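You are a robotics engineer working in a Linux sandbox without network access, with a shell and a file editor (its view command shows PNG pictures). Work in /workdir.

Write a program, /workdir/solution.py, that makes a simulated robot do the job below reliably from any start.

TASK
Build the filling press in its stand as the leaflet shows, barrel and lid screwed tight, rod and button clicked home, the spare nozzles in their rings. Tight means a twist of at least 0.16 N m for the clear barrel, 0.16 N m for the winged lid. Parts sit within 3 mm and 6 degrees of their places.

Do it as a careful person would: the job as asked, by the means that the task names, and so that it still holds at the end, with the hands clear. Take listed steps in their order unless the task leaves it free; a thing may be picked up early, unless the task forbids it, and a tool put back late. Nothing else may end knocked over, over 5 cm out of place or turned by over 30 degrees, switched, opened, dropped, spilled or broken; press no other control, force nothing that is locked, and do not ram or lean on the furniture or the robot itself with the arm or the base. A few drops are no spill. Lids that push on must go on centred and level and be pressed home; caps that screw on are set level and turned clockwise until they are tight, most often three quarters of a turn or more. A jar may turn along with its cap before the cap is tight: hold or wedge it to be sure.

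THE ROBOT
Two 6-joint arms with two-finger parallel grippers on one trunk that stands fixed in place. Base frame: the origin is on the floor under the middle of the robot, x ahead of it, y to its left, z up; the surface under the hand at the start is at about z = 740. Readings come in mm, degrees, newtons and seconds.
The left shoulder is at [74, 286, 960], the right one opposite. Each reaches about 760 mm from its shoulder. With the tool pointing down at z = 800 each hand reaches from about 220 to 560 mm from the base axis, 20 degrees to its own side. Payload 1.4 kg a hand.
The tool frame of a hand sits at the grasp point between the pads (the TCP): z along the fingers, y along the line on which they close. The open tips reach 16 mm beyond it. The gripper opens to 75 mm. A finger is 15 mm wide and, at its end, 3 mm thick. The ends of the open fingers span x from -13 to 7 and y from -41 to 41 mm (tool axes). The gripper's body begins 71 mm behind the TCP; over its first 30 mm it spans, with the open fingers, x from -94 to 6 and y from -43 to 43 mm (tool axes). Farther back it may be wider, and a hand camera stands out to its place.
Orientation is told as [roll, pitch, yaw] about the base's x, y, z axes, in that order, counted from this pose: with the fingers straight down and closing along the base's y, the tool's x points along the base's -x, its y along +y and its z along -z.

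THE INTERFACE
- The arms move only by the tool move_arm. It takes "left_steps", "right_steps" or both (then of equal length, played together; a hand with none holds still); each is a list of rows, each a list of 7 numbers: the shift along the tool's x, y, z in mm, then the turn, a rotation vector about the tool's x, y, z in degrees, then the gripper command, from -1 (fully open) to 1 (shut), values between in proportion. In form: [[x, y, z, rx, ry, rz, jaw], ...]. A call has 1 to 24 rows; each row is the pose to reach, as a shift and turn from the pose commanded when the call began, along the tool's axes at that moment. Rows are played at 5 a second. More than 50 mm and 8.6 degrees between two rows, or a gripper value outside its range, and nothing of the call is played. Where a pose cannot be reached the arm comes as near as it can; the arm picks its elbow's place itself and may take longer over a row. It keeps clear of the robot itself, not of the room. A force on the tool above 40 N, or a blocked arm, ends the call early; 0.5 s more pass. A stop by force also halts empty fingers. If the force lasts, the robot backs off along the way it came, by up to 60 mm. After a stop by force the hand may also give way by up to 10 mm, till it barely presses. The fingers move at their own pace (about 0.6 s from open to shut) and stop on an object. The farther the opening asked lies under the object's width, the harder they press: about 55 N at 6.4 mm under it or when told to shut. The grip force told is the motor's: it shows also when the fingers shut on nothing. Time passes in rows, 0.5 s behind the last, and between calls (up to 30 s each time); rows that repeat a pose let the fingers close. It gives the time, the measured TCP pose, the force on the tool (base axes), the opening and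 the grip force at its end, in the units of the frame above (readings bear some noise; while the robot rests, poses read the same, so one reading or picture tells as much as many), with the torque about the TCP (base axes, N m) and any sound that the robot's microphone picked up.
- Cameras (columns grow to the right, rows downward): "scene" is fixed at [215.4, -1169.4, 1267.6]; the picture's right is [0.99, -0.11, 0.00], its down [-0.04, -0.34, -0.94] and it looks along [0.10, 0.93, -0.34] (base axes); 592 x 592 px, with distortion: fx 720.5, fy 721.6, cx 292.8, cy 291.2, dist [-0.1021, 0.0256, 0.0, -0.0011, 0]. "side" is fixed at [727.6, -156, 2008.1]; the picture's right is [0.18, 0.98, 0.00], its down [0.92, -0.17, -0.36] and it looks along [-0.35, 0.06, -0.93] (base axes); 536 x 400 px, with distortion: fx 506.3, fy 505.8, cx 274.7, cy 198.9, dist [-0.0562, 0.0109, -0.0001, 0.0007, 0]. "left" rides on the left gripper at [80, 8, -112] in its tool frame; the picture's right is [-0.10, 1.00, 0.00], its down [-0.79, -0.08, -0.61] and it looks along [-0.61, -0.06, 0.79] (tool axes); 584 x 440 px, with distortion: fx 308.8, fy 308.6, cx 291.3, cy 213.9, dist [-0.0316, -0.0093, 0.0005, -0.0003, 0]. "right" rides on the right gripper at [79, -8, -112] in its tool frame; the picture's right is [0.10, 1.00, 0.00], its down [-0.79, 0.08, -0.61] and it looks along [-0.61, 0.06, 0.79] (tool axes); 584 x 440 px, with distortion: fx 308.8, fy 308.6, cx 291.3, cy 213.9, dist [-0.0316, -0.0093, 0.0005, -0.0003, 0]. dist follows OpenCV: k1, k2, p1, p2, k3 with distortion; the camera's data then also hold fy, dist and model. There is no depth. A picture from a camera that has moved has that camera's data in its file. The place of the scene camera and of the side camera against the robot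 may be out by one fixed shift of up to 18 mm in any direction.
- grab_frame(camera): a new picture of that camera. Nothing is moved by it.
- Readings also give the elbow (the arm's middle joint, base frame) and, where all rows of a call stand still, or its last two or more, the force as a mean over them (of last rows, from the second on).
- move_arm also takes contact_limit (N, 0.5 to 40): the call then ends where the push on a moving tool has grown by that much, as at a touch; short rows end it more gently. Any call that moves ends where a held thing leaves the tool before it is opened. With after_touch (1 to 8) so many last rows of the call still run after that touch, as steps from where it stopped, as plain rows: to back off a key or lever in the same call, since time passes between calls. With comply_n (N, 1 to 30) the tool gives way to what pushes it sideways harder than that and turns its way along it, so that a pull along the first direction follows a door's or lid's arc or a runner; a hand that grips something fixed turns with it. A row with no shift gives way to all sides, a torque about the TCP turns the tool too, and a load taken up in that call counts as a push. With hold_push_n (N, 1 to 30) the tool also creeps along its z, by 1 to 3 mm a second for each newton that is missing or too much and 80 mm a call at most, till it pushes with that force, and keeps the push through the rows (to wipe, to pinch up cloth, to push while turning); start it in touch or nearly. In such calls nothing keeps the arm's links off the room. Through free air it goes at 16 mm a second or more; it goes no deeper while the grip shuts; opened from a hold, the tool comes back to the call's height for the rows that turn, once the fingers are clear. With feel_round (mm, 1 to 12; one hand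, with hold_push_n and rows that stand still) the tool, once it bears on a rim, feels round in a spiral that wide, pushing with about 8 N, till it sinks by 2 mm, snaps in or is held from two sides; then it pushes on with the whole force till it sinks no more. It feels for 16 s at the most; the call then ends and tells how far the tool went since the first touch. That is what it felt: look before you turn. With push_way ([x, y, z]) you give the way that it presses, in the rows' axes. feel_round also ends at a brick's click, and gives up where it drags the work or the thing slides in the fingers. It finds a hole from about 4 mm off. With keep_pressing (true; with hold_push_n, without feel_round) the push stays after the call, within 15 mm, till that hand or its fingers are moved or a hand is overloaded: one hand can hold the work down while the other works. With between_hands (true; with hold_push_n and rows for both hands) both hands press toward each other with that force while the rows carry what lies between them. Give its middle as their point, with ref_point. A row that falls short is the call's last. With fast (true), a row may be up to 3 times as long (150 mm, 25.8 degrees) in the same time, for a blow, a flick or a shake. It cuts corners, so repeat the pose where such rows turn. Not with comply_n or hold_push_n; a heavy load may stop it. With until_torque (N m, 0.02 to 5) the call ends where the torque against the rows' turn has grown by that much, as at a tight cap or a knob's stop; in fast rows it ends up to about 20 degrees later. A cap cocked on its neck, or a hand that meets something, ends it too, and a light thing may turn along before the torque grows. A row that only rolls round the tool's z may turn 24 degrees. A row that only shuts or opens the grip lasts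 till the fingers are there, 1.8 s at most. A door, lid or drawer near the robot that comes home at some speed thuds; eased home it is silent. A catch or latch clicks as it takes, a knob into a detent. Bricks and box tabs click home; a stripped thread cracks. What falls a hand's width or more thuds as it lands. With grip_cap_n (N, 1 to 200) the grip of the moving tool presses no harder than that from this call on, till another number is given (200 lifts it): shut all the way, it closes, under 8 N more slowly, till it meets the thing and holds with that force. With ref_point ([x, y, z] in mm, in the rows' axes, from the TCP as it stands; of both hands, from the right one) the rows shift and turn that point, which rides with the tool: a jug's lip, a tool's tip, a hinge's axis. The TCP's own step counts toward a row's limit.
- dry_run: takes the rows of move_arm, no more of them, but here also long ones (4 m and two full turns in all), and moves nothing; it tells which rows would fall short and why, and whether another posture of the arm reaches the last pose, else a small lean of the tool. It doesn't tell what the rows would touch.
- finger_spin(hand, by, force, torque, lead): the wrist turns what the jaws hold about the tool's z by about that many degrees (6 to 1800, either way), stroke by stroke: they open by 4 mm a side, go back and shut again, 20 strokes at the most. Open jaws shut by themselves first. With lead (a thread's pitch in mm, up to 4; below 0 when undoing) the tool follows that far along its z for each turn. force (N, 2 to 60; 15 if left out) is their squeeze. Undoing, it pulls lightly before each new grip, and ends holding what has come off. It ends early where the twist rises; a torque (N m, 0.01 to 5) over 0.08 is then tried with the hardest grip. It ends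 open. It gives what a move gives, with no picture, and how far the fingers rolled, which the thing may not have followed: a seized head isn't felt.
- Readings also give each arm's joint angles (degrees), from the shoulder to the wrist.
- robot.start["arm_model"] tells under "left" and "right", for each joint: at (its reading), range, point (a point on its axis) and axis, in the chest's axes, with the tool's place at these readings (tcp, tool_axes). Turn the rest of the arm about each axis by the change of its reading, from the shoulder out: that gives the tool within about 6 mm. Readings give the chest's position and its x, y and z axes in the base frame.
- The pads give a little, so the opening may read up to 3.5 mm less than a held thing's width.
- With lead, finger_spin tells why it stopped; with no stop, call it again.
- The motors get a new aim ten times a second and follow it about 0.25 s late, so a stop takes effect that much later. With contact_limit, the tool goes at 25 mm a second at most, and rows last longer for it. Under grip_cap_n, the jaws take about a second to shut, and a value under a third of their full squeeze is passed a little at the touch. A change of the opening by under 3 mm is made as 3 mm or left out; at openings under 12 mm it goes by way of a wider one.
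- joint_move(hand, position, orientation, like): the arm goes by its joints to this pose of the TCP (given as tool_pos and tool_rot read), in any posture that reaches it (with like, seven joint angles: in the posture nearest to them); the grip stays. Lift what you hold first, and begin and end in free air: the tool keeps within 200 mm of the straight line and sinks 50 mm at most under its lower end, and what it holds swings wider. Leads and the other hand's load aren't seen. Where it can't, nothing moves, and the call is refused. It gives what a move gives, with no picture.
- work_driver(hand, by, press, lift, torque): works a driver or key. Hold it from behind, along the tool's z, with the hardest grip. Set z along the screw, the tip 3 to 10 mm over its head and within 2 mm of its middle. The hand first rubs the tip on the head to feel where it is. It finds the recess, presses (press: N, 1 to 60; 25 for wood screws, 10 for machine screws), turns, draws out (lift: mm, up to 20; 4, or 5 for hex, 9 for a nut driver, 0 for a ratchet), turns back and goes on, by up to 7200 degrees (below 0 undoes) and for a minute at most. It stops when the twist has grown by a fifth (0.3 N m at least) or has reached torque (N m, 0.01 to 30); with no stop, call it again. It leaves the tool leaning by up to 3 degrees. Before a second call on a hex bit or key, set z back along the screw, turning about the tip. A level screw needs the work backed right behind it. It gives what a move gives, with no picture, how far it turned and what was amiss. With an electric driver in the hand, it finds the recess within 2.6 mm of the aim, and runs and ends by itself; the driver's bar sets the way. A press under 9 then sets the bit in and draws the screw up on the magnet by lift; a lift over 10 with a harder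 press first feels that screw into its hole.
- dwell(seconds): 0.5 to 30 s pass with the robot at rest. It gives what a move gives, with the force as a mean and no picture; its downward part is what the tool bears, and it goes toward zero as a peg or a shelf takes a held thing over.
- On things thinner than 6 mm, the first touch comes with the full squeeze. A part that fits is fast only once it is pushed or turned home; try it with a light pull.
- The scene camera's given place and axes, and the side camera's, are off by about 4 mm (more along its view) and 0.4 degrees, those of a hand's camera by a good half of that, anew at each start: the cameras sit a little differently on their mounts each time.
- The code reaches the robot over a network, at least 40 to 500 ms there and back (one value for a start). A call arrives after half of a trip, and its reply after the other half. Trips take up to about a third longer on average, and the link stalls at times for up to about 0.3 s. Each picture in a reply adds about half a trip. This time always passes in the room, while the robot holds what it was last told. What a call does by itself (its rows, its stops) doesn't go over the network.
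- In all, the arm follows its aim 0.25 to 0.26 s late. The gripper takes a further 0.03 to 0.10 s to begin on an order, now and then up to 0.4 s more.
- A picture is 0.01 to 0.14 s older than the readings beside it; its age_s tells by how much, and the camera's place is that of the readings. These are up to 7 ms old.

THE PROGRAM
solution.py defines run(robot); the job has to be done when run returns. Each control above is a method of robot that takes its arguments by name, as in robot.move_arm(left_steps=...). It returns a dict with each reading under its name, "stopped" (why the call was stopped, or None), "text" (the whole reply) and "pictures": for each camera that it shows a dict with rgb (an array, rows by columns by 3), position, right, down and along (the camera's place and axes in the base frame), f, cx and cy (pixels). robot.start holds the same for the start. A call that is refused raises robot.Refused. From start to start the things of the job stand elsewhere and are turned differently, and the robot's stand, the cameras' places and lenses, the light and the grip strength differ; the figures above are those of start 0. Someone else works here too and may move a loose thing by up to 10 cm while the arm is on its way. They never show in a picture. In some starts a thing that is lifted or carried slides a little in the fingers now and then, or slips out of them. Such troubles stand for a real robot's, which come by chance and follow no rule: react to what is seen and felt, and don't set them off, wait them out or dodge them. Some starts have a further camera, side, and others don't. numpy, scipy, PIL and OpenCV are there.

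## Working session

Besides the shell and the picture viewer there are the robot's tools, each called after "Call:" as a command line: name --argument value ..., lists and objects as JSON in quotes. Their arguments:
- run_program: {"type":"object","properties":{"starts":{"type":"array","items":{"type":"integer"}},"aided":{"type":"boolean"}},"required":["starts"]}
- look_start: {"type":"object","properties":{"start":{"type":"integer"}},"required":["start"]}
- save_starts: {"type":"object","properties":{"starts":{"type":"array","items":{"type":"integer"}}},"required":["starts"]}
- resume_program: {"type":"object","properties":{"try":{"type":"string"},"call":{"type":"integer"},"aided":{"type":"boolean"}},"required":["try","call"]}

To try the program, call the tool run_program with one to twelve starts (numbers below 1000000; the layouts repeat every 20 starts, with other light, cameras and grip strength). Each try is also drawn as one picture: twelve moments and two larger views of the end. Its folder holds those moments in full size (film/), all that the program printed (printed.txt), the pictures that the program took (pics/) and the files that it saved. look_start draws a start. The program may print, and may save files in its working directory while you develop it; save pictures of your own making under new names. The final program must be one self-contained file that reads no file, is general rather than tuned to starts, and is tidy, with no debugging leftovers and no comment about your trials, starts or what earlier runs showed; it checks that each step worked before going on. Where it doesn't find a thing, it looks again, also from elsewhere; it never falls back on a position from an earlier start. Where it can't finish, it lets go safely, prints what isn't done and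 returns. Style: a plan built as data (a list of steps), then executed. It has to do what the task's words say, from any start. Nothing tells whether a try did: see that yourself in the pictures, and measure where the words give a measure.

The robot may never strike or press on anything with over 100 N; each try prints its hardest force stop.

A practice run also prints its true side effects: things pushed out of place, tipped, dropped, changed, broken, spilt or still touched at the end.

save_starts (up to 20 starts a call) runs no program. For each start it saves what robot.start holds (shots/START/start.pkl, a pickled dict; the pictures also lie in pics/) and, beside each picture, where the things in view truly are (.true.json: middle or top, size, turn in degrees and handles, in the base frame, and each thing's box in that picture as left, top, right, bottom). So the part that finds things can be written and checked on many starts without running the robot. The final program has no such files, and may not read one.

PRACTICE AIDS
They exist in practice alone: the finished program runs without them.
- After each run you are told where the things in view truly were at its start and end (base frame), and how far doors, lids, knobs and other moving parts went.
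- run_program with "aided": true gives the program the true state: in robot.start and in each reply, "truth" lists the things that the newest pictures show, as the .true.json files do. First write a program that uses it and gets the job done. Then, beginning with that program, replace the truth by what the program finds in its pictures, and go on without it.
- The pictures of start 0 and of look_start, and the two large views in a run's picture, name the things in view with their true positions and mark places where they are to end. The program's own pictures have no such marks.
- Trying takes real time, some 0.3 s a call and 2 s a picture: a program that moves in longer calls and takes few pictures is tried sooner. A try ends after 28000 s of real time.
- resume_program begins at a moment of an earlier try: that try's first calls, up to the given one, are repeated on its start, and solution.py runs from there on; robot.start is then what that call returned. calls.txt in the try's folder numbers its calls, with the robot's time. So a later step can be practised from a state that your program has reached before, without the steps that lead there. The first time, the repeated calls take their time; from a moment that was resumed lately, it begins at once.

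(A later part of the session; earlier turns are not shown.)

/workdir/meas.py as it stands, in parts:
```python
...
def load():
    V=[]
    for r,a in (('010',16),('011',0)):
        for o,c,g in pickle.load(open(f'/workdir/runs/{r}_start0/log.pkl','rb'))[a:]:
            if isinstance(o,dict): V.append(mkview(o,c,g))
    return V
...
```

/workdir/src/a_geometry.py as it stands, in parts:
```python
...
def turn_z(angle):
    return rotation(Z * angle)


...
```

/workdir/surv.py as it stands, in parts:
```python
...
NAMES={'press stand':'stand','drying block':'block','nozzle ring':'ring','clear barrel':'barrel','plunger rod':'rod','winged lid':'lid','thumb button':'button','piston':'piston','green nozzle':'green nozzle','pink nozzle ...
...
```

```bash
cd /workdir && cat src/g_space.py src/h_find.py
```

```text
# ---------------------------------------------------------------- keeping clear, and choosing grasps

GRIP_POINT = np.array([1.0, 0, 10])  # where a held part's axis passes between the pads
FINGER_BALLS = np.array([(x, r, z, r) for z, r, xs in ((13.5, 1.8, (-3.5, 1, 5.5)), (5, 2.6, (-8, -2, 4.5)), (-8, 4, (-17, -7, 3)),
                                                       (-22, 6.5, (-26, -12, 1)), (-38, 10, (-35, -18, -2)), (-55, 13, (-45, -24, -4)))
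                         for x in xs])
BODY_BALLS = np.array([(x, y, -84, 23) for x in (-76, -44, -12) for y in (-28, 0, 28)] +
                      [(-44, 0, -120, 45), (-44, 0, -166, 48), (20, 0, -115, 18), (50, 0, -115, 18), (80, 0, -112, 28)])
BENCH = box((-300, 178), (-600, 600), (0, 895))
OTHER_ARM = {side: box((0, 420), (-s * 330, -s * 700), (960, 1400)) for side, s in SIDES.items()}
TILTS = (-75, -60, -45, -30, -15, 0, 8, 15, 22, 30, 37, 45, 52, 60, 70, 90)
REGRASP_EFFORT = 2.0


def stack(poses):
    return Pose([p.pos for p in poses], [p.rot for p in poses])


def column(points):
    """The room that the points take up, down to below the table."""
    return Hull(np.r_[points, points * [1, 1, 0]])


def hand_balls(opening, load=None):
    """Rows of centre and radius, in the tool's frame, that cover the hand and what it holds."""
    balls = [BODY_BALLS, *[(FINGER_BALLS + [0, opening / 2, 0, 0]) * [1, s, 1, 1] for s in (-1, 1)]]
    if load:
        corners = np.concatenate([solid.corners for solid in load.thing.shape.solids])
        middle = load.thing.shape.centre[2]
        points = np.concatenate([corners + (middle - corners[:, 2:]) * Z * k for k in (0, 0.35, 0.7)])
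        balls.append(np.c_[load.pose(points), np.zeros(len(points))])
    return np.concatenate(balls)


def clearance(tools, balls, obstacles, fingertips_low=False):
    """For each of a stack of tool poses, the least distance from the obstacles and the table."""
    points = tools.pos[:, None] + balls[:, :3] @ tools.rot.transpose(0, 2, 1)
    gaps = points[..., 2] - TABLE + np.where(fingertips_low & (balls[:, 2] > -10), 30, 0)
    low, high = points.min((0, 1)) - 70, points.max((0, 1)) + 70
    for hull in obstacles:
        if (hull.corners.max(0) > low).all() and (hull.corners.min(0) < high).all():
            gaps = np.minimum(gaps, hull.distance(points))
    return (gaps - balls[:, 3]).min(1)


def reach_effort(arm, tools):
    """How awkward each of a stack of tool poses is for the joints; infinite out of reach."""
    q = inverse(arm.side, tools) - arm.calibration.joint_error(arm.side, np.array([0, 35, 70, 50, 90, 0.0]))
    margins = joint_margins(q)
    effort = 3 * np.exp(-np.maximum(margins, 0) / 6).sum(-1) + ((q[..., 4] - 90) / 50) ** 2 + (q[..., 5] / 120) ** 2
    return np.where((margins > [10, 10, 2.5, 3, 12, 5]).all(-1), effort, np.inf)


def pose_effort(arm, tools, rise, balls, obstacles):
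    """The same with the way up from each pose, and with how near the hand comes to the obstacles."""
    effort = np.maximum(reach_effort(arm, tools), reach_effort(arm, tools.shifted(Z * rise)))
    within = np.isfinite(effort)
    if within.any():
        gap = clearance(Pose(tools.pos[within], tools.rot[within]), balls, obstacles, fingertips_low=True)
        effort[within] += np.where(gap > 1.5, 5 * np.exp(-np.maximum(gap, 0) / 5), np.inf)
    return effort


def route(arm, goal, obstacles):
    """Joint angles to pass through on a clear way to the goal, over the things and if need be nearer to the shoulder."""
    balls = hand_balls(arm.width, arm.load)

    def gaps(qs):
        return clearance(stack([arm.calibration.tool(arm.side, q) for q in qs]), balls, obstacles)

    def retreats(q):
        tool = arm.calibration.tool(arm.side, q)
        inward = unit((arm_base(arm.side) - tool.pos) * [1, 1, 0])
        options = [arm.reading_for(tool.shifted(Z * up + inward * back)) for up in (40, 80, 130, 180) for back in (0, 0.5 * up, -0.4 * up)]
        options += [q - [0, angle, 0, 0, 0, 0] for angle in (6, 12, 20, 30)]
        return [q] + [option for option in options if joint_margins(option).min() > 2]

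    def clear(first, last, *least):
        way = [first, *arm.between(first, last, 15)]
        return (gaps(way) > np.linspace(*least, len(way))).all()

    for wanted in (25.0, 10.0):
        ends = []
        for q, gap in zip((arm.q, goal), gaps([arm.q, goal])):
            least = min(gap - 3, wanted)
            ends.append([via for via in retreats(q) if gaps([via])[0] > wanted and clear(q, via, least, least)])
        pairs = sorted(itertools.product(*ends), key=lambda p: length(p[0] - arm.q) + length(p[1] - p[0]) + length(goal - p[1]))
        for first, last in pairs:
            if clear(first, last, wanted - 3, wanted - 3):
                return [first, last, goal]
    raise Trouble(f"the {arm.side} arm finds no clear way")


def grasp_pose(hold, spin, tilt):
    """The tool's pose on a part."""
    axes = tool_axes(spin, tilt)
    below = -min((axes @ (np.array([x, 0, 15.0]) - GRIP_POINT))[2] for x in (-5, 7))
    return Pose(Z * (hold.fingertips + below) - axes @ GRIP_POINT, axes)


@functools.cache
def grasp_poses(hold, spins):
    return stack([grasp_pose(hold, spin, tilt) for tilt in TILTS for spin in spins])


def upright(pose):
    return pose.axis[2] > 0.9


@dataclass
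class Load:
    thing: Thing
    hold: Hold
    pose: Pose  # in the tool's frame


@dataclass
class Site:
    """Where a part is taken from or brought to."""
    pose: Pose
    rise: float = 50.0    # how far the hand comes and goes straight up
    touching: tuple = ()  # things that the fingers may come close to
    play: float = 20.0    # how much wider than the part the fingers open
    lean_effort: float = 0.5


@dataclass
class Grasp:
    arm: Arm
    hold: Hold
    pose: Pose  # of the tool, in the part's frame
    site: Site


class Space:
    """What stands on the table, and how the hands get at it."""

    def __init__(self, things, arms):
        self.things, self.arms, self.others, self.rooms, self.known_table = things, arms, [], {}, None

    def room(self, thing):
        if self.rooms.get(thing, [None])[0] is not thing.pose:
            self.rooms[thing] = thing.pose, [column(thing.pose(solid.corners)) for solid in thing.shape.solids]
        return self.rooms[thing][1]

    def obstacles(self, arm=None, without=()):
        hulls = [BENCH, *self.others] + [h for t in self.things.values() if t.pose and t not in without for h in self.room(t)]
        return hulls + [OTHER_ARM[arm.side]] if arm else hulls

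    def efforts(self, arm, thing, hold, tools, site):
        """How awkward each of a stack of tool poses at the site is."""
        balls = hand_balls(min(hold.width + site.play, OPEN))
        effort = pose_effort(arm, tools, site.rise, balls, self.obstacles(arm, (thing, *site.touching)))
        lean = np.degrees(np.arccos(np.clip(-tools.rot[:, 2, 2], -1, 1)))
        return effort + site.lean_effort * (lean / 30) ** 2 + hold.effort

    def grasps(self, thing, site):
        """For each arm, hold and tilt: the least effort of such a grasp at the site, and that grasp."""
        efforts, grasps = [], []
        for arm, hold in itertools.product(self.arms.values(), thing.holds):
            spins = hold.spins if upright(site.pose) else (0, 180)
            poses = grasp_poses(hold, spins)
            effort = self.efforts(arm, thing, hold, site.pose * poses, site).reshape(len(TILTS), -1)
            efforts += list(effort.min(1))
            grasps += [Grasp(arm, hold, Pose(poses.pos[k], poses.rot[k]), site)
                       for k in effort.argmin(1) + np.arange(len(TILTS)) * len(spins)]
        return np.array(efforts), grasps

    def free_spots(self, thing):
        """Points where the table is known to be there and bare, with room for the thing."""
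        points = grid(400, 25) + [450, 0, TABLE]
        points = points[self.known_table.distance(points - Z * 50) < -10]
        gaps = np.min([hull.distance(points - Z * 50) for hull in self.obstacles(without=[thing])], 0)
        spots = []
        for k in np.argsort(-gaps)[:(gaps > thing.shape.high[0] + 18).sum()]:
            if all(length(points[k] - spot) > 55 for spot, _ in spots):
                spots.append((points[k], gaps[k]))
        return spots

    def waysides(self, thing):
        """Sites where the thing can be put down for a new grasp: upright, or lying as it does now."""
        sites = []
        for k, (spot, gap) in enumerate(self.free_spots(thing)):
            if thing.stands_well:
                sites.append(Site(Pose(spot, turn_z(37 * k))))
            if thing.pose and not upright(thing.pose) and gap > thing.shape.radius + 10:
                middle = thing.pose(thing.shape.centre)
                lying = thing.pose.shifted((spot - middle) * [1, 1, 0])
                sites += [Site(lying.turned_about(spot, turn_z(37 * k + yaw))) for yaw in (0, 120, 240)]
        return sites

    def next_carry(self, thing, goal):
        """The grasp and the destination of the first carry on the easiest way to the goal, if there is a way."""
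        ends = [thing.pose] + [thing.pose * Pose(Z * thing.shape.high[2], turn_y(180))] * thing.shape.clear
        takes = [self.grasps(thing, Site(pose)) for pose in ends]
        take = np.array([efforts for efforts, _ in takes])
        sites, leave = [goal], self.grasps(thing, goal)[0][None]
        onward = leave
        if (take + leave).min() > leave.min() + REGRASP_EFFORT:
            sites += self.waysides(thing)
            leave = np.array([self.grasps(thing, site)[0] for site in sites])
            for _ in range(2):
                remaining = (leave + onward.min(0)).min(1) + REGRASP_EFFORT
                onward = leave + np.r_[0, remaining[1:]][:, None]
        total = take + onward.min(0)
        if np.isinf(total.min()):
            return None
        end, kind = np.unravel_index(total.argmin(), total.shape)
        return takes[end][1][kind], sites[onward[:, kind].argmin()]

    def placing(self, arm, site):
        """The best tool pose that has the arm's load at the site, and its effort."""
        thing, pose = arm.load.thing, arm.load.pose
        if upright(site.pose):
            on_table = site.pose.pos[2] < TABLE + 3
            turns = range(0, 360, 180 if on_table and thing.shape is LID else thing.repeat)
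        else:
            turns = [-bearing(pose.rot[1, [1, 0]] * [1, -1]) + half for half in (0, 180)]
        tools = [site.pose * Pose(rot=turn_z(turn)) * pose.inverse for turn in turns]
        efforts = self.efforts(arm, thing, arm.load.hold, stack(tools), site)
        return tools[efforts.argmin()], efforts.min()

    def best_stroke(self, thing, site, firm):
        """The grasp in which a seated part can well be turned clockwise; firm asks for the best of its holds."""
        spins, best = tuple(range(0, 360, 15)), (0, None)
        for arm, hold in itertools.product(self.arms.values(), thing.holds):
            efforts = self.efforts(arm, thing, hold, site.pose * grasp_poses(hold, spins), site).reshape(len(TILTS), -1)
            for (tilt, effort), spin in itertools.product(zip(TILTS, efforts), hold.spins):
                ahead = effort[(spin // 15 - np.arange(13)) % len(spins)]
                ahead = ahead[np.cumprod(np.isfinite(ahead)) > 0]
                merit = (1 / (6 + ahead[1:] + 20 * firm * hold.effort)).sum() * (1 if arm.parked else 1.3)
                if merit > best[0] and 0 <= tilt:
                    best = merit, Grasp(arm, hold, grasp_pose(hold, spin, tilt), site)
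        return best[1]


# ---------------------------------------------------------------- finding things on the table

class EdgeMap:
    """The edges of several views, laid on level planes over the table. A level edge shows sharply on the plane at its height."""
    CORNER, CELL, CELLS = np.array([140.0, -440.0, TABLE]), 2.0, (360, 480)
    LOWEST, LAYER, LAYERS = -9.0, 3.0, 23
    COARSE = 8

    def __init__(self, views):
        rows, columns = (np.arange(n // self.COARSE) * self.COARSE + (self.COARSE - 1) / 2 for n in self.CELLS)
        plane = self.CORNER + self.CELL * (rows[:, None, None] * X + columns[:, None] * Y)
        sums = np.zeros((self.LAYERS, *self.CELLS, 3), np.float32)
        for view in views:
            image = self.level_edges(view)
            nearness = np.clip((620 - np.linalg.norm(plane - view.camera.pos, axis=2)) / 200, 0, 1)
            for k, total in enumerate(sums):
                coarse = np.dstack([view.project(plane + Z * (self.LOWEST + k * self.LAYER)), nearness]).astype(np.float32)
                fine = cv2.resize(coarse, self.CELLS[::-1])
                total += cv2.remap(image, np.ascontiguousarray(fine[..., :2]), None, cv2.INTER_LINEAR) * fine[..., 2:]
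        self.spectra = fft2((sums[..., 0] + 1j * sums[..., 1]) / (sums[..., 2] + 0.5))

    @staticmethod
    def level_edges(view):
        """For each pixel the twofold heading that its edge would have if it were level, and whether the pixel counts."""
        lines = cv2.GaussianBlur(view.lines, (0, 0), 0.8)
        strength, angle = np.hypot(lines[..., 0], lines[..., 1]), np.arctan2(lines[..., 1], lines[..., 0]) / 2
        x, y = np.meshgrid(*((np.arange(n) - c) / f for n, c, f in zip(view.size, view.middle, view.focal)))
        normals = np.dstack([np.cos(angle), np.sin(angle), -x * np.cos(angle) - y * np.sin(angle)]) @ view.camera.rot.T
        heading = 2 * np.arctan2(normals[..., 1], normals[..., 0])
        image = np.dstack([strength * np.cos(heading), strength * np.sin(heading), np.ones_like(x)])
        return (image * view.uncovered()[..., None]).astype(np.float32)

    def scores(self, shape, pose, lifts):
        """How well the shape's upper edges fit when it is moved to each cell, and lifted by each number of layers."""
        edges = shape.visible_edges(pose, Z * 5000)
        points, ways = pose(edges[:, :3]), edges[:, 3:] @ pose.rot.T
        level = abs(ways[:, 2]) < 0.6
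        points, marks = points[level], -np.exp(2j * np.arctan2(ways[level, 1], ways[level, 0])) / level.sum()
        layers = np.round((points[:, 2] - TABLE - self.LOWEST) / self.LAYER).astype(int)
        cells = np.round(points[:, :2] / self.CELL).astype(int)
        total = np.zeros((len(lifts), *self.CELLS), np.complex64)
        for layer in np.unique(layers[layers + max(lifts) < self.LAYERS]):
            pattern = np.zeros(self.CELLS, np.complex64)
            np.add.at(pattern, tuple(cells[layers == layer].T), marks[layers == layer])
            total += self.spectra[layer + np.array(lifts)] * fft2(pattern).conj()
        return ifft2(total).real

    def candidates(self, shape, poses, count, lifts=(0,)):
        """The best places for a shape that rests in one of the poses, which are given over the origin."""
        best, which = np.full(self.CELLS, -1, np.float32), np.zeros(self.CELLS, int)
        for k, pose in enumerate(poses):
            for j, scores in enumerate(self.scores(shape, pose, lifts)):
                which[scores > best] = k * len(lifts) + j
                best = np.maximum(best, scores)
        peaks = np.argwhere(best == cv2.dilate(best, np.ones((11, 11))))
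        found = []
        for cell in peaks[np.argsort(-best[tuple(peaks.T)])[:count]]:
            k, j = divmod(which[tuple(cell)], len(lifts))
            found.append((poses[k].shifted([*(self.CORNER[:2] + cell * self.CELL), lifts[j] * self.LAYER]), best[tuple(cell)]))
        return found
```

```bash
cd /workdir && cat src/i_job.py x_job.py x_aided.py surv.py showv.py t9.py dev.py
```

```text
# ---------------------------------------------------------------- the job

@dataclass
class Step:
    """A part's seat in the stand's frame, and heights counted from that seat."""
    part: str
    join: str      # "drop", "nest", "screw" or "click"
    x: float
    z: float
    meets: float   # where it comes to the rim of its hole; for a drop, where it is let go
    rests: float   # where it rests in the hole by its own weight
    above: float   # where it is brought to first


PLAN = [Step("green nozzle", "drop", RING_XS["green nozzle"], 20, meets=0, rests=0, above=38),
        Step("pink nozzle", "drop", RING_XS["pink nozzle"], 20, meets=0, rests=0, above=38),
        Step("ring", "nest", POCKET_X, 44, meets=6, rests=0, above=32),
        Step("yellow nozzle", "drop", POCKET_X, 23, meets=11, rests=0, above=48),
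        Step("barrel", "screw", POCKET_X, 47, meets=12, rests=6, above=38),
        Step("piston", "drop", POCKET_X, 61, meets=77, rests=0, above=106),
        Step("rod", "click", POCKET_X, 72.7, meets=11, rests=1.5, above=86),
        Step("lid", "screw", POCKET_X, 136, meets=11, rests=6, above=56),
        Step("button", "click", POCKET_X, 171, meets=9.5, rests=1.5, above=30)]

# Poses of the left hand for looking over the table (x, y, z, heading, tilt, roll); the right hand's are their mirror images.
SURVEY = [(310, 240, 990, 0, 0, 0), (400, 240, 980, -10, 12, 0), (470, 210, 960, -10, 30, 20), (400, 290, 950, -45, 30, 0),
          (280, 320, 980, -85, 0, 0), (280, 120, 980, -100, 10, 0), (320, 50, 970, 0, 8, 0), (420, 40, 960, -10, 20, -30),
          (470, 20, 960, -5, 40, 25), (370, 60, 1000, 25, 28, 0), (280, 140, 970, 60, 5, 0), (360, 200, 1080, -15, 45, -35)]
SEEN = 0.55          # the share of a shape's edges that shows it to be there
LIGHT_PUSH = 3.0
CLICK_PUSHES = (6, 10, 14, 17, 20, 24)
RISING_TWIST, TIGHT_TWIST = 0.2, 0.4  # as the joints show them, with about 0.1 of friction
THREAD_PITCH = 3.0


class Job:
    def __init__(self, robot):
        self.things, self.calibration = kit(), Calibration(robot.start)
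        self.arms = {side: Arm(robot, side, self.calibration) for side in SIDES}
        self.space = Space(self.things, self.arms)
        self.stand, self.seated = self.things["stand"], {}

    @property
    def holder(self):
        return next((arm for arm in self.arms.values() if arm.load), None)

    # ------------------------------------------------------------ getting about

    def park(self, arm):
        if not arm.parked:
            arm.play(route(arm, PARKED[arm.side], self.space.obstacles(arm)), pace=45)

    def travel(self, arm, tool):
        for other in self.arms.values():
            if other is not arm:
                self.park(other)
        arm.play(route(arm, arm.reading_for(tool), self.space.obstacles(arm)))

    # ------------------------------------------------------------ measuring from close by

    def blockers(self, thing):
        near = [t for t in self.things.values() if t.pose and t is not thing and length(t.pose.pos - thing.pose.pos) < 220]
        return [(t.shape, t.pose) for t in near] + [(a.load.thing.shape, a.tool * a.load.pose) for a in self.arms.values() if a.load]

    def measure(self, thing, view, search=8.0, turns=(0,)):
        """The pose of a thing at rest as this view shows it, or None if it isn't about where it was."""
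        blockers, middle = self.blockers(thing), thing.pose(thing.shape.centre)
        poses = [thing.pose.turned_about(middle, turn_z(turn)) for turn in turns]
        pose = best_placing(thing.shape, poses, [view], grid(search, 1), blockers)[0]
        fit = fit_shape(thing.shape, pose, [view], (3, 3, 0.7, 0.15, 0.15, 3), blockers=blockers, reach=3)
        log("  measure", thing.name, round(fit.match, 2), fit.count, thing.pose.step_to(fit.pose), view=view, items=[(thing.shape, fit.pose)])
        if fit.match < SEEN:
            return None
        thing.pose = thing.pose.moved(thing.pose.step_to(fit.pose) * [1, 1, 0, 0, 0, 1])
        return fit.pose

    def measure_stand(self, view):
        pose = self.measure(self.stand, view, 4) or self.measure(self.stand, view, 12, range(-12, 13, 2))
        if not pose:
            self.locate(self.stand)
        for thing, seat in self.seated.items():
            thing.pose = self.stand.pose * seat
        if not pose:
            raise Trouble("the stand had been moved")
        return pose

    def measure_load(self, arm, view):
        """Finds the part between the fingers, where it may have slid."""
        load, tool = arm.load, arm.tool
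        if abs(arm.width - load.hold.width + 1) > 4:
            raise Trouble(f"the {load.thing.name} is not in the fingers as it should be")
        shape, prior = load.thing.shape, tool * load.pose
        fit = fit_shape(shape, prior, [view], (1.5, 1, 1.5, 0.5, 2, 1), tool.rot, reach=4)
        if fit.match < 0.7:
            poses = [prior.turned_about(tool(GRIP_POINT), rotation(tool.rot[:, 1] * a)) for a in range(-30, 31, 3)]
            pose = best_placing(shape, poses, [view], grid(14, 1, tool.rot[:, 0], tool.axis))[0]
            wider = fit_shape(shape, pose, [view], (4, 1, 4, 1, 5, 1.5), tool.rot, reach=3)
            fit = wider if wider.match > fit.match + 0.08 else fit
        log("  in hand", round(fit.match, 2), fit.count, load.pose.step_to(tool.inverse * fit.pose), view=view, items=[(shape, fit.pose)])
        if fit.match > 0.4:
            load.pose = tool.inverse * fit.pose

    # ------------------------------------------------------------ taking and putting down

    def reach_over(self, grasp):
        """Brings the open hand above the grasp and takes a picture."""
        grasp.arm.opening = min(grasp.hold.width + grasp.site.play, OPEN)
        self.travel(grasp.arm, (grasp.site.pose * grasp.pose).shifted(Z * grasp.site.rise))
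        return grasp.arm.look()

    def close_on(self, thing, pose, grasp):
        arm, tool = grasp.arm, pose * grasp.pose
        arm.settle_at(tool.shifted(Z * 20), 3)
        arm.settle_at(tool, 1.3)
        if length(arm.tool.pos - tool.pos) > 4:
            raise Trouble(f"the fingers did not get round the {thing.name}")
        arm.grip(thing.force)
        log("  grip", tool.step_to(arm.tool), arm.width)
        if abs(arm.width - grasp.hold.width + 1) > 4:
            raise Trouble(f"the fingers missed the {thing.name}")
        held = arm.tool.inverse * pose
        off_centre = held(Z * grasp.pose(GRIP_POINT)[2])[1]
        arm.load, thing.pose = Load(thing, grasp.hold, held.shifted(-Y * off_centre)), None

    def take(self, thing, goal):
        """Picks the part up and gives the site to carry it to: the goal, or a place for a new grasp."""
        for _ in range(5):
            carry = self.space.next_carry(thing, goal)
            if not carry:
                raise Trouble(f"the {thing.name} lies where no hand can take it")
            grasp, destination = carry
            log("take", thing.name, grasp.arm.side, "tilt", round(angle_between(grasp.pose.axis, -Z)), grasp.hold.fingertips, thing.pose.pos,
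                "to goal" if destination is goal else ("relay", destination.pose.pos, upright(destination.pose)))
            thing.pose = grasp.site.pose
            pose = self.measure(thing, self.reach_over(grasp), turns=(-6, 0, 6))
            if not pose:
                self.locate(thing)
            elif length(pose.pos - grasp.site.pose.pos) < 6:
                self.close_on(thing, pose, grasp)
                grasp.arm.move_to(grasp.arm.tool.shifted(Z * grasp.site.rise))
                self.measure_load(grasp.arm, grasp.arm.look())
                return destination
        raise Trouble(f"the {thing.name} is never where it was seen")

    def let_go(self, arm, site):
        load = arm.load
        load.thing.pose, arm.load = arm.tool * load.pose, None
        arm.open_to(load.hold.width + site.play)
        arm.move_to(arm.tool.shifted(Z * site.rise))

    def put_down(self, arm, site=None):
        """Sets the load on the table, at the site if the hand can get there."""
        thing = arm.load.thing
        if not site or np.isinf(self.space.placing(arm, site)[1]):
            sites = [Site(Pose(spot, turn_z(37 * k))) for k, (spot, _) in enumerate(self.space.free_spots(thing))]
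            site = min(sites, key=lambda s: self.space.placing(arm, s)[1], default=None)
            if not site or np.isinf(self.space.placing(arm, site)[1]):
                raise Trouble(f"there is no place to put the {thing.name} down")
        self.travel(arm, self.space.placing(arm, site)[0].shifted(Z * 30))
        self.measure_load(arm, arm.look())
        tool = self.space.placing(arm, site)[0]
        arm.move_to(tool.shifted(Z * 6))
        arm.move_to(tool.shifted(-Z * 2), pace=4)
        log("  put down", tool.step_to(arm.tool))
        self.let_go(arm, site)
        rest = Pose(site.pose.pos, turn_onto(thing.pose.axis, site.pose.axis) @ thing.pose.rot) if upright(site.pose) else site.pose
        thing.pose = Pose([*thing.pose.pos[:2], rest.pos[2]], rest.rot)

    def fetch(self, thing, goal):
        """Ends with the part in a hand, in a grasp that suits the goal."""
        for _ in range(6):
            destination = goal if self.holder else self.take(thing, goal)
            if destination is goal and self.suits(self.holder, goal):
                return self.holder
            self.put_down(self.holder, destination if destination is not goal else None)
        raise Trouble(f"no grasp on the {thing.name} suits its seat")

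    def suits(self, arm, goal):
        load = arm.load
        fingertips = load.pose.inverse([(-5, 0, 15), (7, 0, 15)])[:, 2].min()
        if not load.thing.stands_well:
            return np.isfinite(self.space.placing(arm, goal)[1])
        return fingertips > load.hold.fingertips - 3 and np.isfinite(self.space.placing(arm, goal)[1])

    # ------------------------------------------------------------ fitting a part

    def site(self, step, stand, height, rise):
        pose = stand * Pose([step.x, 0, step.z + height])
        touching = [self.stand] + [thing for thing, seat in self.seated.items() if seat.pos[0] == step.x]
        return Site(pose, rise, tuple(touching), play=12, lean_effort=1.5)

    def entry(self, step, stand):
        """The site at which the hand is lowest while it brings the part."""
        height = step.meets if step.join == "drop" else step.rests
        return self.site(step, stand, height, step.above - height)

    def height(self, arm, seat):
        """How far above the seat the load is."""
        return (seat.inverse * arm.loaded_tool() * arm.load.pose).pos[2]

    def insert(self, step, thing):
        """Brings the part into its hole; the hand still holds it. Gives the seat as the hand saw it."""
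        for offset in [(0, 0, 0), (0, 0, 0)] + [turn_z(a)[:, 0] * 1.8 for a in (0, 180, 90, 270)]:
            site = self.entry(step, self.stand.pose)
            arm = self.fetch(thing, site)
            tool = self.space.placing(arm, site)[0].shifted(Z * site.rise)
            if length(tool.step_to(arm.tool)) > 8:
                self.travel(arm, tool)
            view = arm.look()
            self.measure_load(arm, view)
            stand = self.measure_stand(view)
            if not self.suits(arm, self.entry(step, self.stand.pose)):
                continue
            seat = stand * Pose([step.x, 0, step.z])
            tools = [seat * Pose(rot=turn_z(a)) * arm.load.pose.inverse for a in range(0, 360, thing.repeat)]
            tool = min(tools, key=lambda t: length(t.step_to(arm.tool)[3:])).shifted(offset)
            if self.lower(arm, step, seat, tool):
                return seat
            arm.play([arm.q])
            arm.move_to(tool.shifted(Z * step.above))
        raise Trouble(f"the {thing.name} does not go into its hole")

    def lower(self, arm, step, seat, tool):
        """Lowers the load on to the rim, and rocks it round under a light push until it sinks in."""
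        arm.settle_at(tool.shifted(Z * (step.above - 6)), 1.5)
        arm.settle_at(tool.shifted(Z * (step.meets + (14 if step.join == "drop" else 5))))
        report(arm, seat, "over")
        if step.join == "drop":
            arm.move_to(tool.shifted(Z * step.meets), pace=4)
            report(arm, seat, "lowered")
            return self.height(arm, seat) < step.meets + 3.5
        arm.move_to(tool.shifted(Z * (step.meets - 3)), pace=3)
        report(arm, seat, "touch")
        for lean in (4, 6):
            point = seat(Z * (step.meets - 2))
            angles = np.arange(0, 541, 30)
            ramp = np.minimum(1, np.minimum(angles, angles[-1] - angles) / 90)
            rocked = [tool.shifted(Z * (step.meets - 2)).turned_about(point, rotation(turn_z(a)[:, 0] * lean * r)) for a, r in zip(angles, ramp)]
            arm.play([arm.pressing_aim(t, point, -Z * LIGHT_PUSH * min(1, (k + 1) / 3)) for k, t in enumerate(rocked)])
            report(arm, seat, "rocked")
            if self.height(arm, seat) < (step.meets + step.rests) / 2:
                self.push(arm, seat, tool, LIGHT_PUSH)
                report(arm, seat, "pushed")
                return True
        return False

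    def push(self, arm, seat, tool, force):
        """Presses the load down along the seat's axis; tool is the pose that has it seated."""
        height = self.height(arm, seat)
        arm.play([arm.pressing_aim(tool.shifted(Z * height), seat(Z * height), -Z * force)] * 2)

    def click(self, arm, seat):
        part = arm.loaded_tool() * arm.load.pose
        tool = Pose(seat.pos, turn_onto(part.axis, seat.axis) @ part.rot) * arm.load.pose.inverse
        for force in CLICK_PUSHES:
            if "snap" in arm.heard or "click" in arm.heard:
                break
            self.push(arm, seat, tool, force)
            report(arm, seat, f"{force} N")
        else:
            if "snap" not in arm.heard and "click" not in arm.heard:
                raise Trouble(f"the {arm.load.thing.name} does not click")
        self.push(arm, seat, tool, LIGHT_PUSH)

    def turn(self, arm, site):
        """Turns the seated load clockwise as far as the arm can. Gives the angle and the twists that it met."""
        start, angle, twists = arm.loaded_tool(), 0.0, [0.0]
        axis = site.pose.pos
        while max(twists) < TIGHT_TWIST and sum(twist > RISING_TWIST for twist in twists) < 5:
            further = 8 if twists[-1] > RISING_TWIST else 20
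            tools = [start.turned_about(axis, turn_z(-a)).shifted(-Z * a * THREAD_PITCH / 360) for a in np.linspace(angle, angle + further, 5)[1:]]
            if np.isinf(self.space.efforts(arm, arm.load.thing, arm.load.hold, stack(tools), site)).any():
                break
            arm.play([arm.pressing_aim(tool, axis, -Z * LIGHT_PUSH) for tool in tools])
            angle += further
            twists.append(-arm.exerted(axis, -Z * LIGHT_PUSH)[5])
        log("  turned", angle, np.array(twists[1:]))
        return angle, twists

    def screw(self, step, thing, seat):
        """Stroke by stroke until the twist shows the part to be tight."""
        total, firm = 0.0, False
        for _ in range(30):
            arm, height = self.holder, max(0.0, step.rests - total * THREAD_PITCH / 360)
            site = self.site(step, seat * Pose([step.x, 0, step.z]).inverse, height, 40)
            angle, twists = self.turn(arm, site)
            total, firm = total + angle, max(twists) > RISING_TWIST
            arm.play([arm.q])
            self.let_go(arm, site)
            height = max(0.0, step.rests - total * THREAD_PITCH / 360)
            self.seat(step, thing, height)
            if max(twists) >= TIGHT_TWIST:
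                log("  tight after", total)
                return
            site = replace(self.site(step, self.stand.pose, height, 40), pose=thing.pose)
            grasp = self.space.best_stroke(thing, site, firm)
            if not grasp:
                break
            log("  stroke", grasp.arm.side, round(angle_between(grasp.pose.axis, -Z)), grasp.hold.fingertips)
            view = self.reach_over(grasp)
            seat = self.measure_stand(view) * Pose([step.x, 0, step.z])
            if thing.shape is LID:
                yaw = thing.pose.yaw
                self.measure(thing, view, 2, range(-45, 46, 5))
                if abs(wrap(thing.pose.yaw - yaw)) > 8:
                    self.seat(step, thing, height)
                    grasp = self.space.best_stroke(thing, replace(site, pose=thing.pose), firm)
                    self.reach_over(grasp)
            del self.seated[thing]
            self.close_on(thing, Pose(seat(Z * height), grasp.site.pose.rot), grasp)
        raise Trouble(f"the {thing.name} does not get tight")

    def seat(self, step, thing, height=0.0):
        """Notes that the part is in its seat."""
        self.seated[thing] = Pose([step.x, 0, step.z + height], turn_z(thing.pose.yaw - self.stand.pose.yaw))
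        thing.pose = self.stand.pose * self.seated[thing]

    def check(self, step, thing, view):
        """Whether the view shows the part in its seat."""
        expected = self.measure_stand(view) * self.seated[thing]
        fit = fit_shape(thing.shape, expected, [view], (1, 1, 3, 2, 2, 10), blockers=self.blockers(thing), reach=6)
        log("  check", thing.name, round(fit.match, 2), fit.count, expected.step_to(fit.pose), view=view, items=[(thing.shape, fit.pose)])

    def fit_part(self, step):
        thing = self.things[step.part]
        seat = self.insert(step, thing)
        arm = self.holder
        if step.join == "screw":
            self.screw(step, thing, seat)
            arm = next(a for a in self.arms.values() if not a.parked)
        else:
            if step.join == "click":
                self.click(arm, seat)
            if step.join != "drop":
                arm.play([arm.q])
            self.let_go(arm, self.site(step, self.stand.pose, 0, 40 if step.part != "piston" else 29))
            self.seat(step, thing)
        self.check(step, thing, arm.look())
        for arm in self.arms.values():
            arm.heard = ""


import pickle, time, traceback
np.set_printoptions(linewidth=200,suppress=True,precision=2)
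NAMES={'press stand':'stand','drying block':'block','nozzle ring':'ring','clear barrel':'barrel','plunger rod':'rod','winged lid':'lid','thumb button':'button','piston':'piston','green nozzle':'green nozzle','pink nozzle':'pink nozzle','yellow nozzle':'yellow nozzle'}
def tpose(t):
    P=Pose([*t['centre'][:2],t['foot_top_z'][0]],turn_z(t['yaw']))
    if t['name']=='press stand': P=P*Pose([10,0,0])
    if t['tilt']>45:
        h={'clear barrel':100}.get(t['name'],38)
        P=Pose(t['centre'],turn_z(t['yaw'])@turn_y(t['tilt']))*Pose([0,0,-h/2])
    return P
class Spy:
    def __init__(self,robot):
        global SPY; SPY=self
        self.robot=robot; self.start=robot.start; self.Refused=robot.Refused; self.truth={}; self.calls=0; self.see(robot.start)
    def see(self,r):
        for t in r.get('truth',[]) or []: self.truth[NAMES.get(t['name'],t['name'])]=t
    def __getattr__(self,n):
        f=getattr(self.robot,n)
        def g(**k):
            r=f(**k); self.calls+=1
            if n=='grab_frame': self.see(r)
            else:
                for l in r.get('text','').split('\n'):
                    if l and not l.startswith(('left_','right_','time_s','chest','left joints','right joints')): log('   >>',l[:200])
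            return r
        return g
    def tr(self,n):
        t=self.truth.get(n); return t and (t['centre'],t['foot_top_z'],t['yaw'],t['tilt'])
LOG=open('log.txt','w')
def log(*a,view=None,items=()):
    print(SPY.calls,*a,file=LOG,flush=True)
    if view is not None:
        pickle.dump((a[:2],view.side,view.q,(view.camera.pos,view.camera.rot),[(p.pos,p.rot) for s,p in view.blockers],dict(f=view.focal[0],fy=view.focal[1],cx=view.middle[0],cy=view.middle[1],dist=view.lens),
            cv2.imencode('.png',view.rgb)[1],[([k for k,v in globals().items() if v is s][0],p.pos,p.rot) for s,p in items],dict(SPY.truth)),open(f'v{SPY.calls}_{a[0].split()[-1]}_{a[1] if isinstance(a[1],str) else ""}.pkl'.replace(' ','-'),'wb'))
def report(arm, seat, tag=''):
    part = arm.loaded_tool() * arm.load.pose
    d = seat.inverse * part
    w = arm.exerted(part.pos,-Z*3)
    log(f'   {tag} at', d.pos.round(1), 'lean', rotation_vector(turn_onto(Z, d.axis))[:2].round(1), 'yaw %.1f' % wrap(d.yaw, arm.load.thing.repeat), 'F', w[:3].round(1))
class Aided(Job):
    def survey(self):
        views = []
        for arm in self.arms.values():
            arm.aim = PARKED[arm.side]; arm.take_aim()
        for arm in self.arms.values():
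            s = SIDES[arm.side]
            for x, y, z, heading, tilt, roll in SURVEY:
                arm.play([inverse(arm.side, Pose([x, 35 + s * y, z], tool_axes(s * heading, tilt) @ turn_z(s * roll)))], pace=45)
                views.append(arm.look())
            arm.play([PARKED[arm.side]], pace=45)
        pickle.dump(([(v.side,v.q,dict(rgb=v.rgb,f=v.focal[0],fy=v.focal[1],cx=v.middle[0],cy=v.middle[1],dist=v.lens)) for v in views],SPY.start,SPY.truth),open('survey.pkl','wb'))
        log('sift', self.calibration.adjust_to_pictures(views))
        for v in views: v.blockers=gripper_shapes(v.camera*self.calibration.mount(v.side).inverse,75)
        marks={}
        for name,thing in self.things.items():
            P=tpose(SPY.truth[name]); thing.pose=P
            if name=='block' or not upright(P): continue
            p,s=best_placing(thing.shape,[P.shifted(Z*z) for z in (-8,-6,-4,-2,0,2,4,6)],views,grid(8,1)); f=fit_shape(thing.shape,p,views,(5,5,5,.3,.3,3))
            m=marks[name]=self.calibration.add_landmark(thing.shape,f.pose,views); m.pose=Pose([*f.pose.pos[:2],P.pos[2]],turn_z(P.step_to(f.pose)[5])@P.rot)
        self.calibration.adjust_to_landmarks()
        for name,m in marks.items():
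            log(name,len(m.sightings),self.things[name].pose.step_to(m.pose)[[0,1,5]]); self.things[name].pose=m.pose
        self.space.known_table=column(np.concatenate([t.pose(s.corners) for t in self.things.values() for s in t.shape.solids]))
    def locate(self,thing):
        log('LOCATE',thing.name,thing.pose and thing.pose.pos,SPY.tr(thing.name)); print('locate',thing.name)
        arm=[a for a in self.arms.values() if not a.parked][0]
        self.travel(arm,Pose([320,35+SIDES[arm.side]*100,1020],tool_axes(0,8))); arm.look()
        thing.pose=tpose(SPY.truth[thing.name])
def run(robot):
    j=Aided(Spy(robot)); t0=time.time()
    try:
        j.survey()
        for step in PLAN:
            log('=====',step.part); j.fit_part(step); log('truth',SPY.tr(step.part))
        for a in j.arms.values(): j.park(a)
        print('done',round(time.time()-t0))
    except Exception as e:
        log(traceback.format_exc()); print('FAILED',step.part,repr(e),SPY.calls)
from dev import *
import json,time
NAMES={'press stand':'stand','drying block':'block','nozzle ring':'ring','clear barrel':'barrel','plunger rod':'rod','winged lid':'lid','thumb button':'button','piston':'piston','green nozzle':'green nozzle','pink nozzle':'pink nozzle','yellow nozzle':'yellow nozzle'}
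def rawsurvey(d):
    if os.path.exists(d+'/log.pkl'):
        start,log=pickle.load(open(d+'/log.pkl','rb')); T={}
        for r in [start]+[g for *_,g in log]:
            for t in r.get('truth',[]): T[NAMES.get(t['name'],t['name'])]=t
        R=[(s,inverse(s,read_pose(o,s)),g['pictures'][s]) for s,aim,o1,o,g in log]
    else: R,start,T=pickle.load(open(d+'/survey.pkl','rb'))
    if not T:
        for f in glob.glob(f"shots/{int(d.split('start')[1])%20}/pics/*.true.json"):
            j=json.load(open(f)); j=j.get('things',j) if isinstance(j,dict) else j
            for t in j: T[NAMES.get(t['name'],t['name'])]=t
    cal=Calibration(start)
    return cal,[View(p,s,q,cal.camera(s,q)[0],gripper_shapes(cal.tool(s,q),75)) for s,q,p in R],T
def loadsurvey(d):
    cal,V,T=rawsurvey(d); f=d+'/cal2.pkl'
    if os.path.exists(f):
        cal.values,cal.information,cams,pts=pickle.load(open(f,'rb')); cal.prior=cal.values
        for v,c in zip(V,cams): v.move_to(Pose(*c))
    else:
        pts=cal.adjust_to_pictures(V); pickle.dump((cal.values,cal.information,[(v.camera.pos,v.camera.rot) for v in V],pts),open(f,'wb'))
    return cal,V,T,pts
def tmid(t): return np.array(t['centre'],float)+(turn_z(t['yaw'])@[10,0,0] if 'stand' in t['name'] else 0)
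DIRS=[f'runs/012_start{k}' for k in range(10)]+['runs/015_start0','runs/020_start1','runs/020_start5']
def lying(shape,lean):
    p=Pose(rot=turn_y(lean)); pts=p(np.concatenate([s.corners for s in shape.solids])); c=p(shape.centre)
    return p.shifted([-c[0],-c[1],TABLE-pts[:,2].min()])
def yaws(p,period,step): return [p.turned_about(Z*0,turn_z(a)) for a in np.arange(0,period,step)]
from dev import *
def loadv(f):
    tag,side,q,cam,bl,pic,png,items,truth=pickle.load(open(f,'rb'))
    pic['rgb']=cv2.imdecode(png,1); v=View(pic,side,q,Pose(*cam),[(s,Pose(*p)) for s,p in zip([PALM,FINGERS[-1],FINGERS[1]],bl)])
    return v,[(globals()[n],Pose(p,r)) for n,p,r in items],truth
if __name__=='__main__':
    d=sys.argv[1]; full=sys.argv[2]=='f'; ims=[]
    for k in sys.argv[3:]:
        for f in sorted(glob.glob(f'runs/{d}/v{k}*.pkl' if '_' in k else f'runs/{d}/v{k}_*.pkl'))[:1]:
            v,items,_=loadv(f); im=fitto(overlay(v,items,scale=2 if full else 3,crop=not full,pad=30),440 if full else 330,330)
            c=np.zeros((330,440 if full else 330,3),np.uint8); c[:im.shape[0],:im.shape[1]]=im[:330,:c.shape[1]]; cv2.putText(c,os.path.basename(f)[:-4],(3,12),0,.45,(255,255,255)); ims.append(c)
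    n=3 if full else 4
    while len(ims)%n and len(ims)>n: ims.append(ims[0]*0)
    cv2.imwrite('v/s.png',np.vstack([np.hstack(ims[i:i+n]) for i in range(0,len(ims),n)]))
from surv import *
UP=Pose(Z*TABLE)
for d in DIRS[int(sys.argv[1]):int(sys.argv[2])]:
    cal,V,T,pts=loadsurvey(d); t0=time.time(); E=EdgeMap(V); t1=time.time(); out=[]
    for name,shape,poses in [('stand',STAND,yaws(UP,360,3)),('block',BLOCK,yaws(UP,360,3)),('ring',RING,yaws(UP,60,6)),('lid',LID,yaws(UP,180,6)),('button',BUTTON,[UP]),('piston',PISTON,[UP]),('green nozzle',NOZZLE,[UP]),('pink nozzle',NOZZLE,[UP]),('yellow nozzle',NOZZLE,[UP] if T['yellow nozzle']['tilt']<30 else yaws(lying(NOZZLE,69),360,10)),('barrel',BARREL,yaws(lying(BARREL,90),180,4))]:
        c=E.candidates(shape,poses,30,(-2,-1,0,1,2)); dist=[length((p(shape.centre)-tmid(T[name]))[:2]) for p,s in c]; k=int(np.argmin(dist))
        out.append(f"{name[:4]} #{k} {c[k][1]:.2f}/{c[0 if k else 1][1]:.2f} d{dist[k]:.0f} z{c[k][0].pos[2]-poses[0].pos[2]:.0f}")
    print(d[-10:],len(pts),'|'.join(out),round(t1-t0),round(time.time()-t1),flush=True)
import glob,pickle,os,sys
_src=''.join(open(f).read() for f in sorted(glob.glob('/workdir/src/[a-y]_*.py')))
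exec(compile(_src,'sol','exec'))
from montage import montage
np.set_printoptions(linewidth=200,suppress=True,precision=2)
def overlay(view,items,scale=3,pad=25,flip=True,gamma=0.7,crop=True):
    pts=[view.project(p(shown_edges(s,p,view,[i for i in items if i[0] is not s or i[1] is not p])[:,:3])) for s,p in items]
    a=np.concatenate(pts) if crop else np.zeros((0,2))
    if len(a): lo=np.maximum(a.min(0)-pad,0).astype(int); hi=np.minimum(a.max(0)+pad,view.size).astype(int)
    else: lo=np.zeros(2,int); hi=view.size
    im=view.rgb[lo[1]:hi[1],lo[0]:hi[0],::-1]; im=(255*(im/255.)**gamma).astype(np.uint8)
    im=cv2.resize(im,None,fx=scale,fy=scale,interpolation=cv2.INTER_CUBIC)
    for k,P in enumerate(pts):
        for u in P:
            c=tuple(np.round(((u-lo)+.5)*scale-.5).astype(int).tolist()); cv2.circle(im,c,1 if scale>=3 else 0,[(255,0,0),(255,255,0),(255,0,255),(0,255,255)][k%4],-1)
    return cv2.rotate(im,cv2.ROTATE_180) if flip else im
def fitto(im,w,h):
    s=min(w/im.shape[1],h/im.shape[0]); return cv2.resize(im,None,fx=s,fy=s,interpolation=cv2.INTER_AREA)
```

View /workdir/start0/pics/000_side.png

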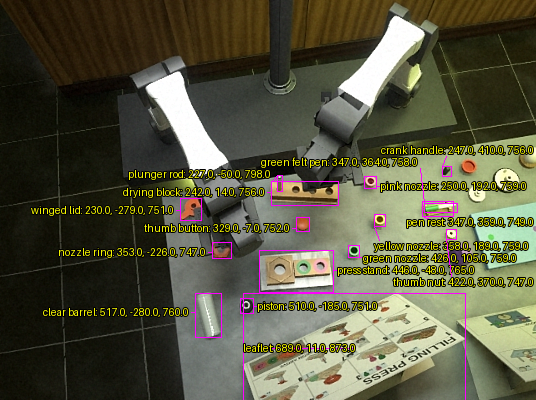

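View /workdir/start0/pics/000_scene.png

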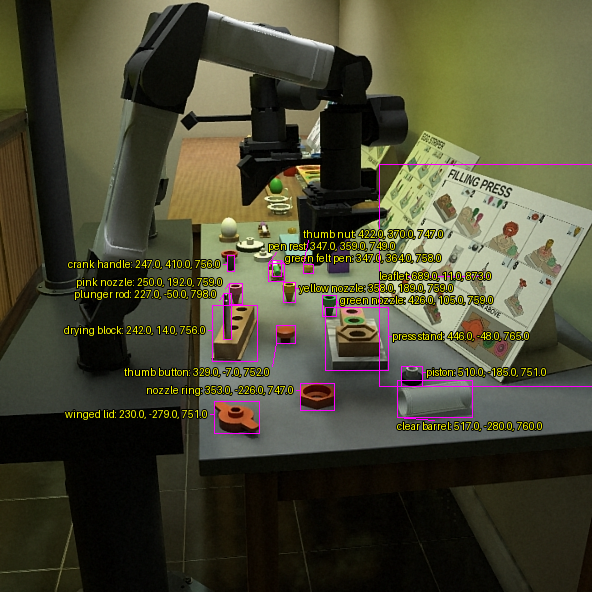

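```bash
cd /workdir && cat > lay.py <<'EOF'
from surv import *
def truth(k):
    T={}
    for f in glob.glob(f"shots/{k}/pics/*.true.json"):
        j=json.load(open(f)); j=j.get('things',j) if isinstance(j,dict) else j
        for t in j: T[NAMES.get(t['name'],t['name'])]=t
    return T
if __name__=='__main__':
    ims=[]
    for k in range(20):
        T=truth(k); im=np.full((330,400,3),255,np.uint8)
        px=lambda p:(np.array([200-p[1]/2.4+10,345-(p[0]-130)/2.3])).astype(int)
        for n,t in T.items():
            c=np.array(t['centre'],float); s=t.get('size',[20,20,20])
            col={'green nozzle':(0,160,0),'pink nozzle':(200,100,255),'yellow nozzle':(0,200,220),'ring':(0,80,220),'lid':(0,0,200),'button':(0,120,255),'piston':(120,0,120),'barrel':(200,150,0),'stand':(40,90,140),'block':(60,120,170),'rod':(0,0,0)}.get(n,(150,150,150))
            if n=='barrel': s=[100,41]
            pts=np.array([px(c+turn_z(t['yaw'])@[a*s[0]/2,b*s[1]/2,0]) for a,b in((1,1),(1,-1),(-1,-1),(-1,1))])
            cv2.polylines(im,[pts],True,col,2 if col!=(150,150,150) else 1)
            if n=='stand': cv2.circle(im,tuple(px(c+turn_z(t['yaw'])@[-41,0,0]).tolist()),9,col,1)
            if t.get('tilt',0)>20 and n!='barrel' and col!=(150,150,150): cv2.putText(im,str(round(t['tilt'])),tuple(px(c).tolist()),0,.4,(0,0,0))
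        for s in (1,-1): cv2.circle(im,tuple(px([150,300*s]).tolist()),4,(0,0,0),-1)
        cv2.putText(im,str(k),(3,14),0,.5,(0,0,0)); cv2.rectangle(im,(0,0),(399,329),(0,0,0))
        ims.append(im)
    cv2.imwrite('v/lay.png',np.vstack([np.hstack(ims[i:i+5]) for i in range(0,20,5)]))
    print(truth(2)['yellow nozzle'],truth(2)['leaflet'],truth(2)['barrel'])
EOF
python3 lay.py
```

```text
Traceback (most recent call last):
  File "/workdir/lay.py", line 25, in <module>
    print(truth(2)['yellow nozzle'],truth(2)['leaflet'],truth(2)['barrel'])
                                    ~~~~~~~~^^^^^^^^^^^
KeyError: 'leaflet'
```

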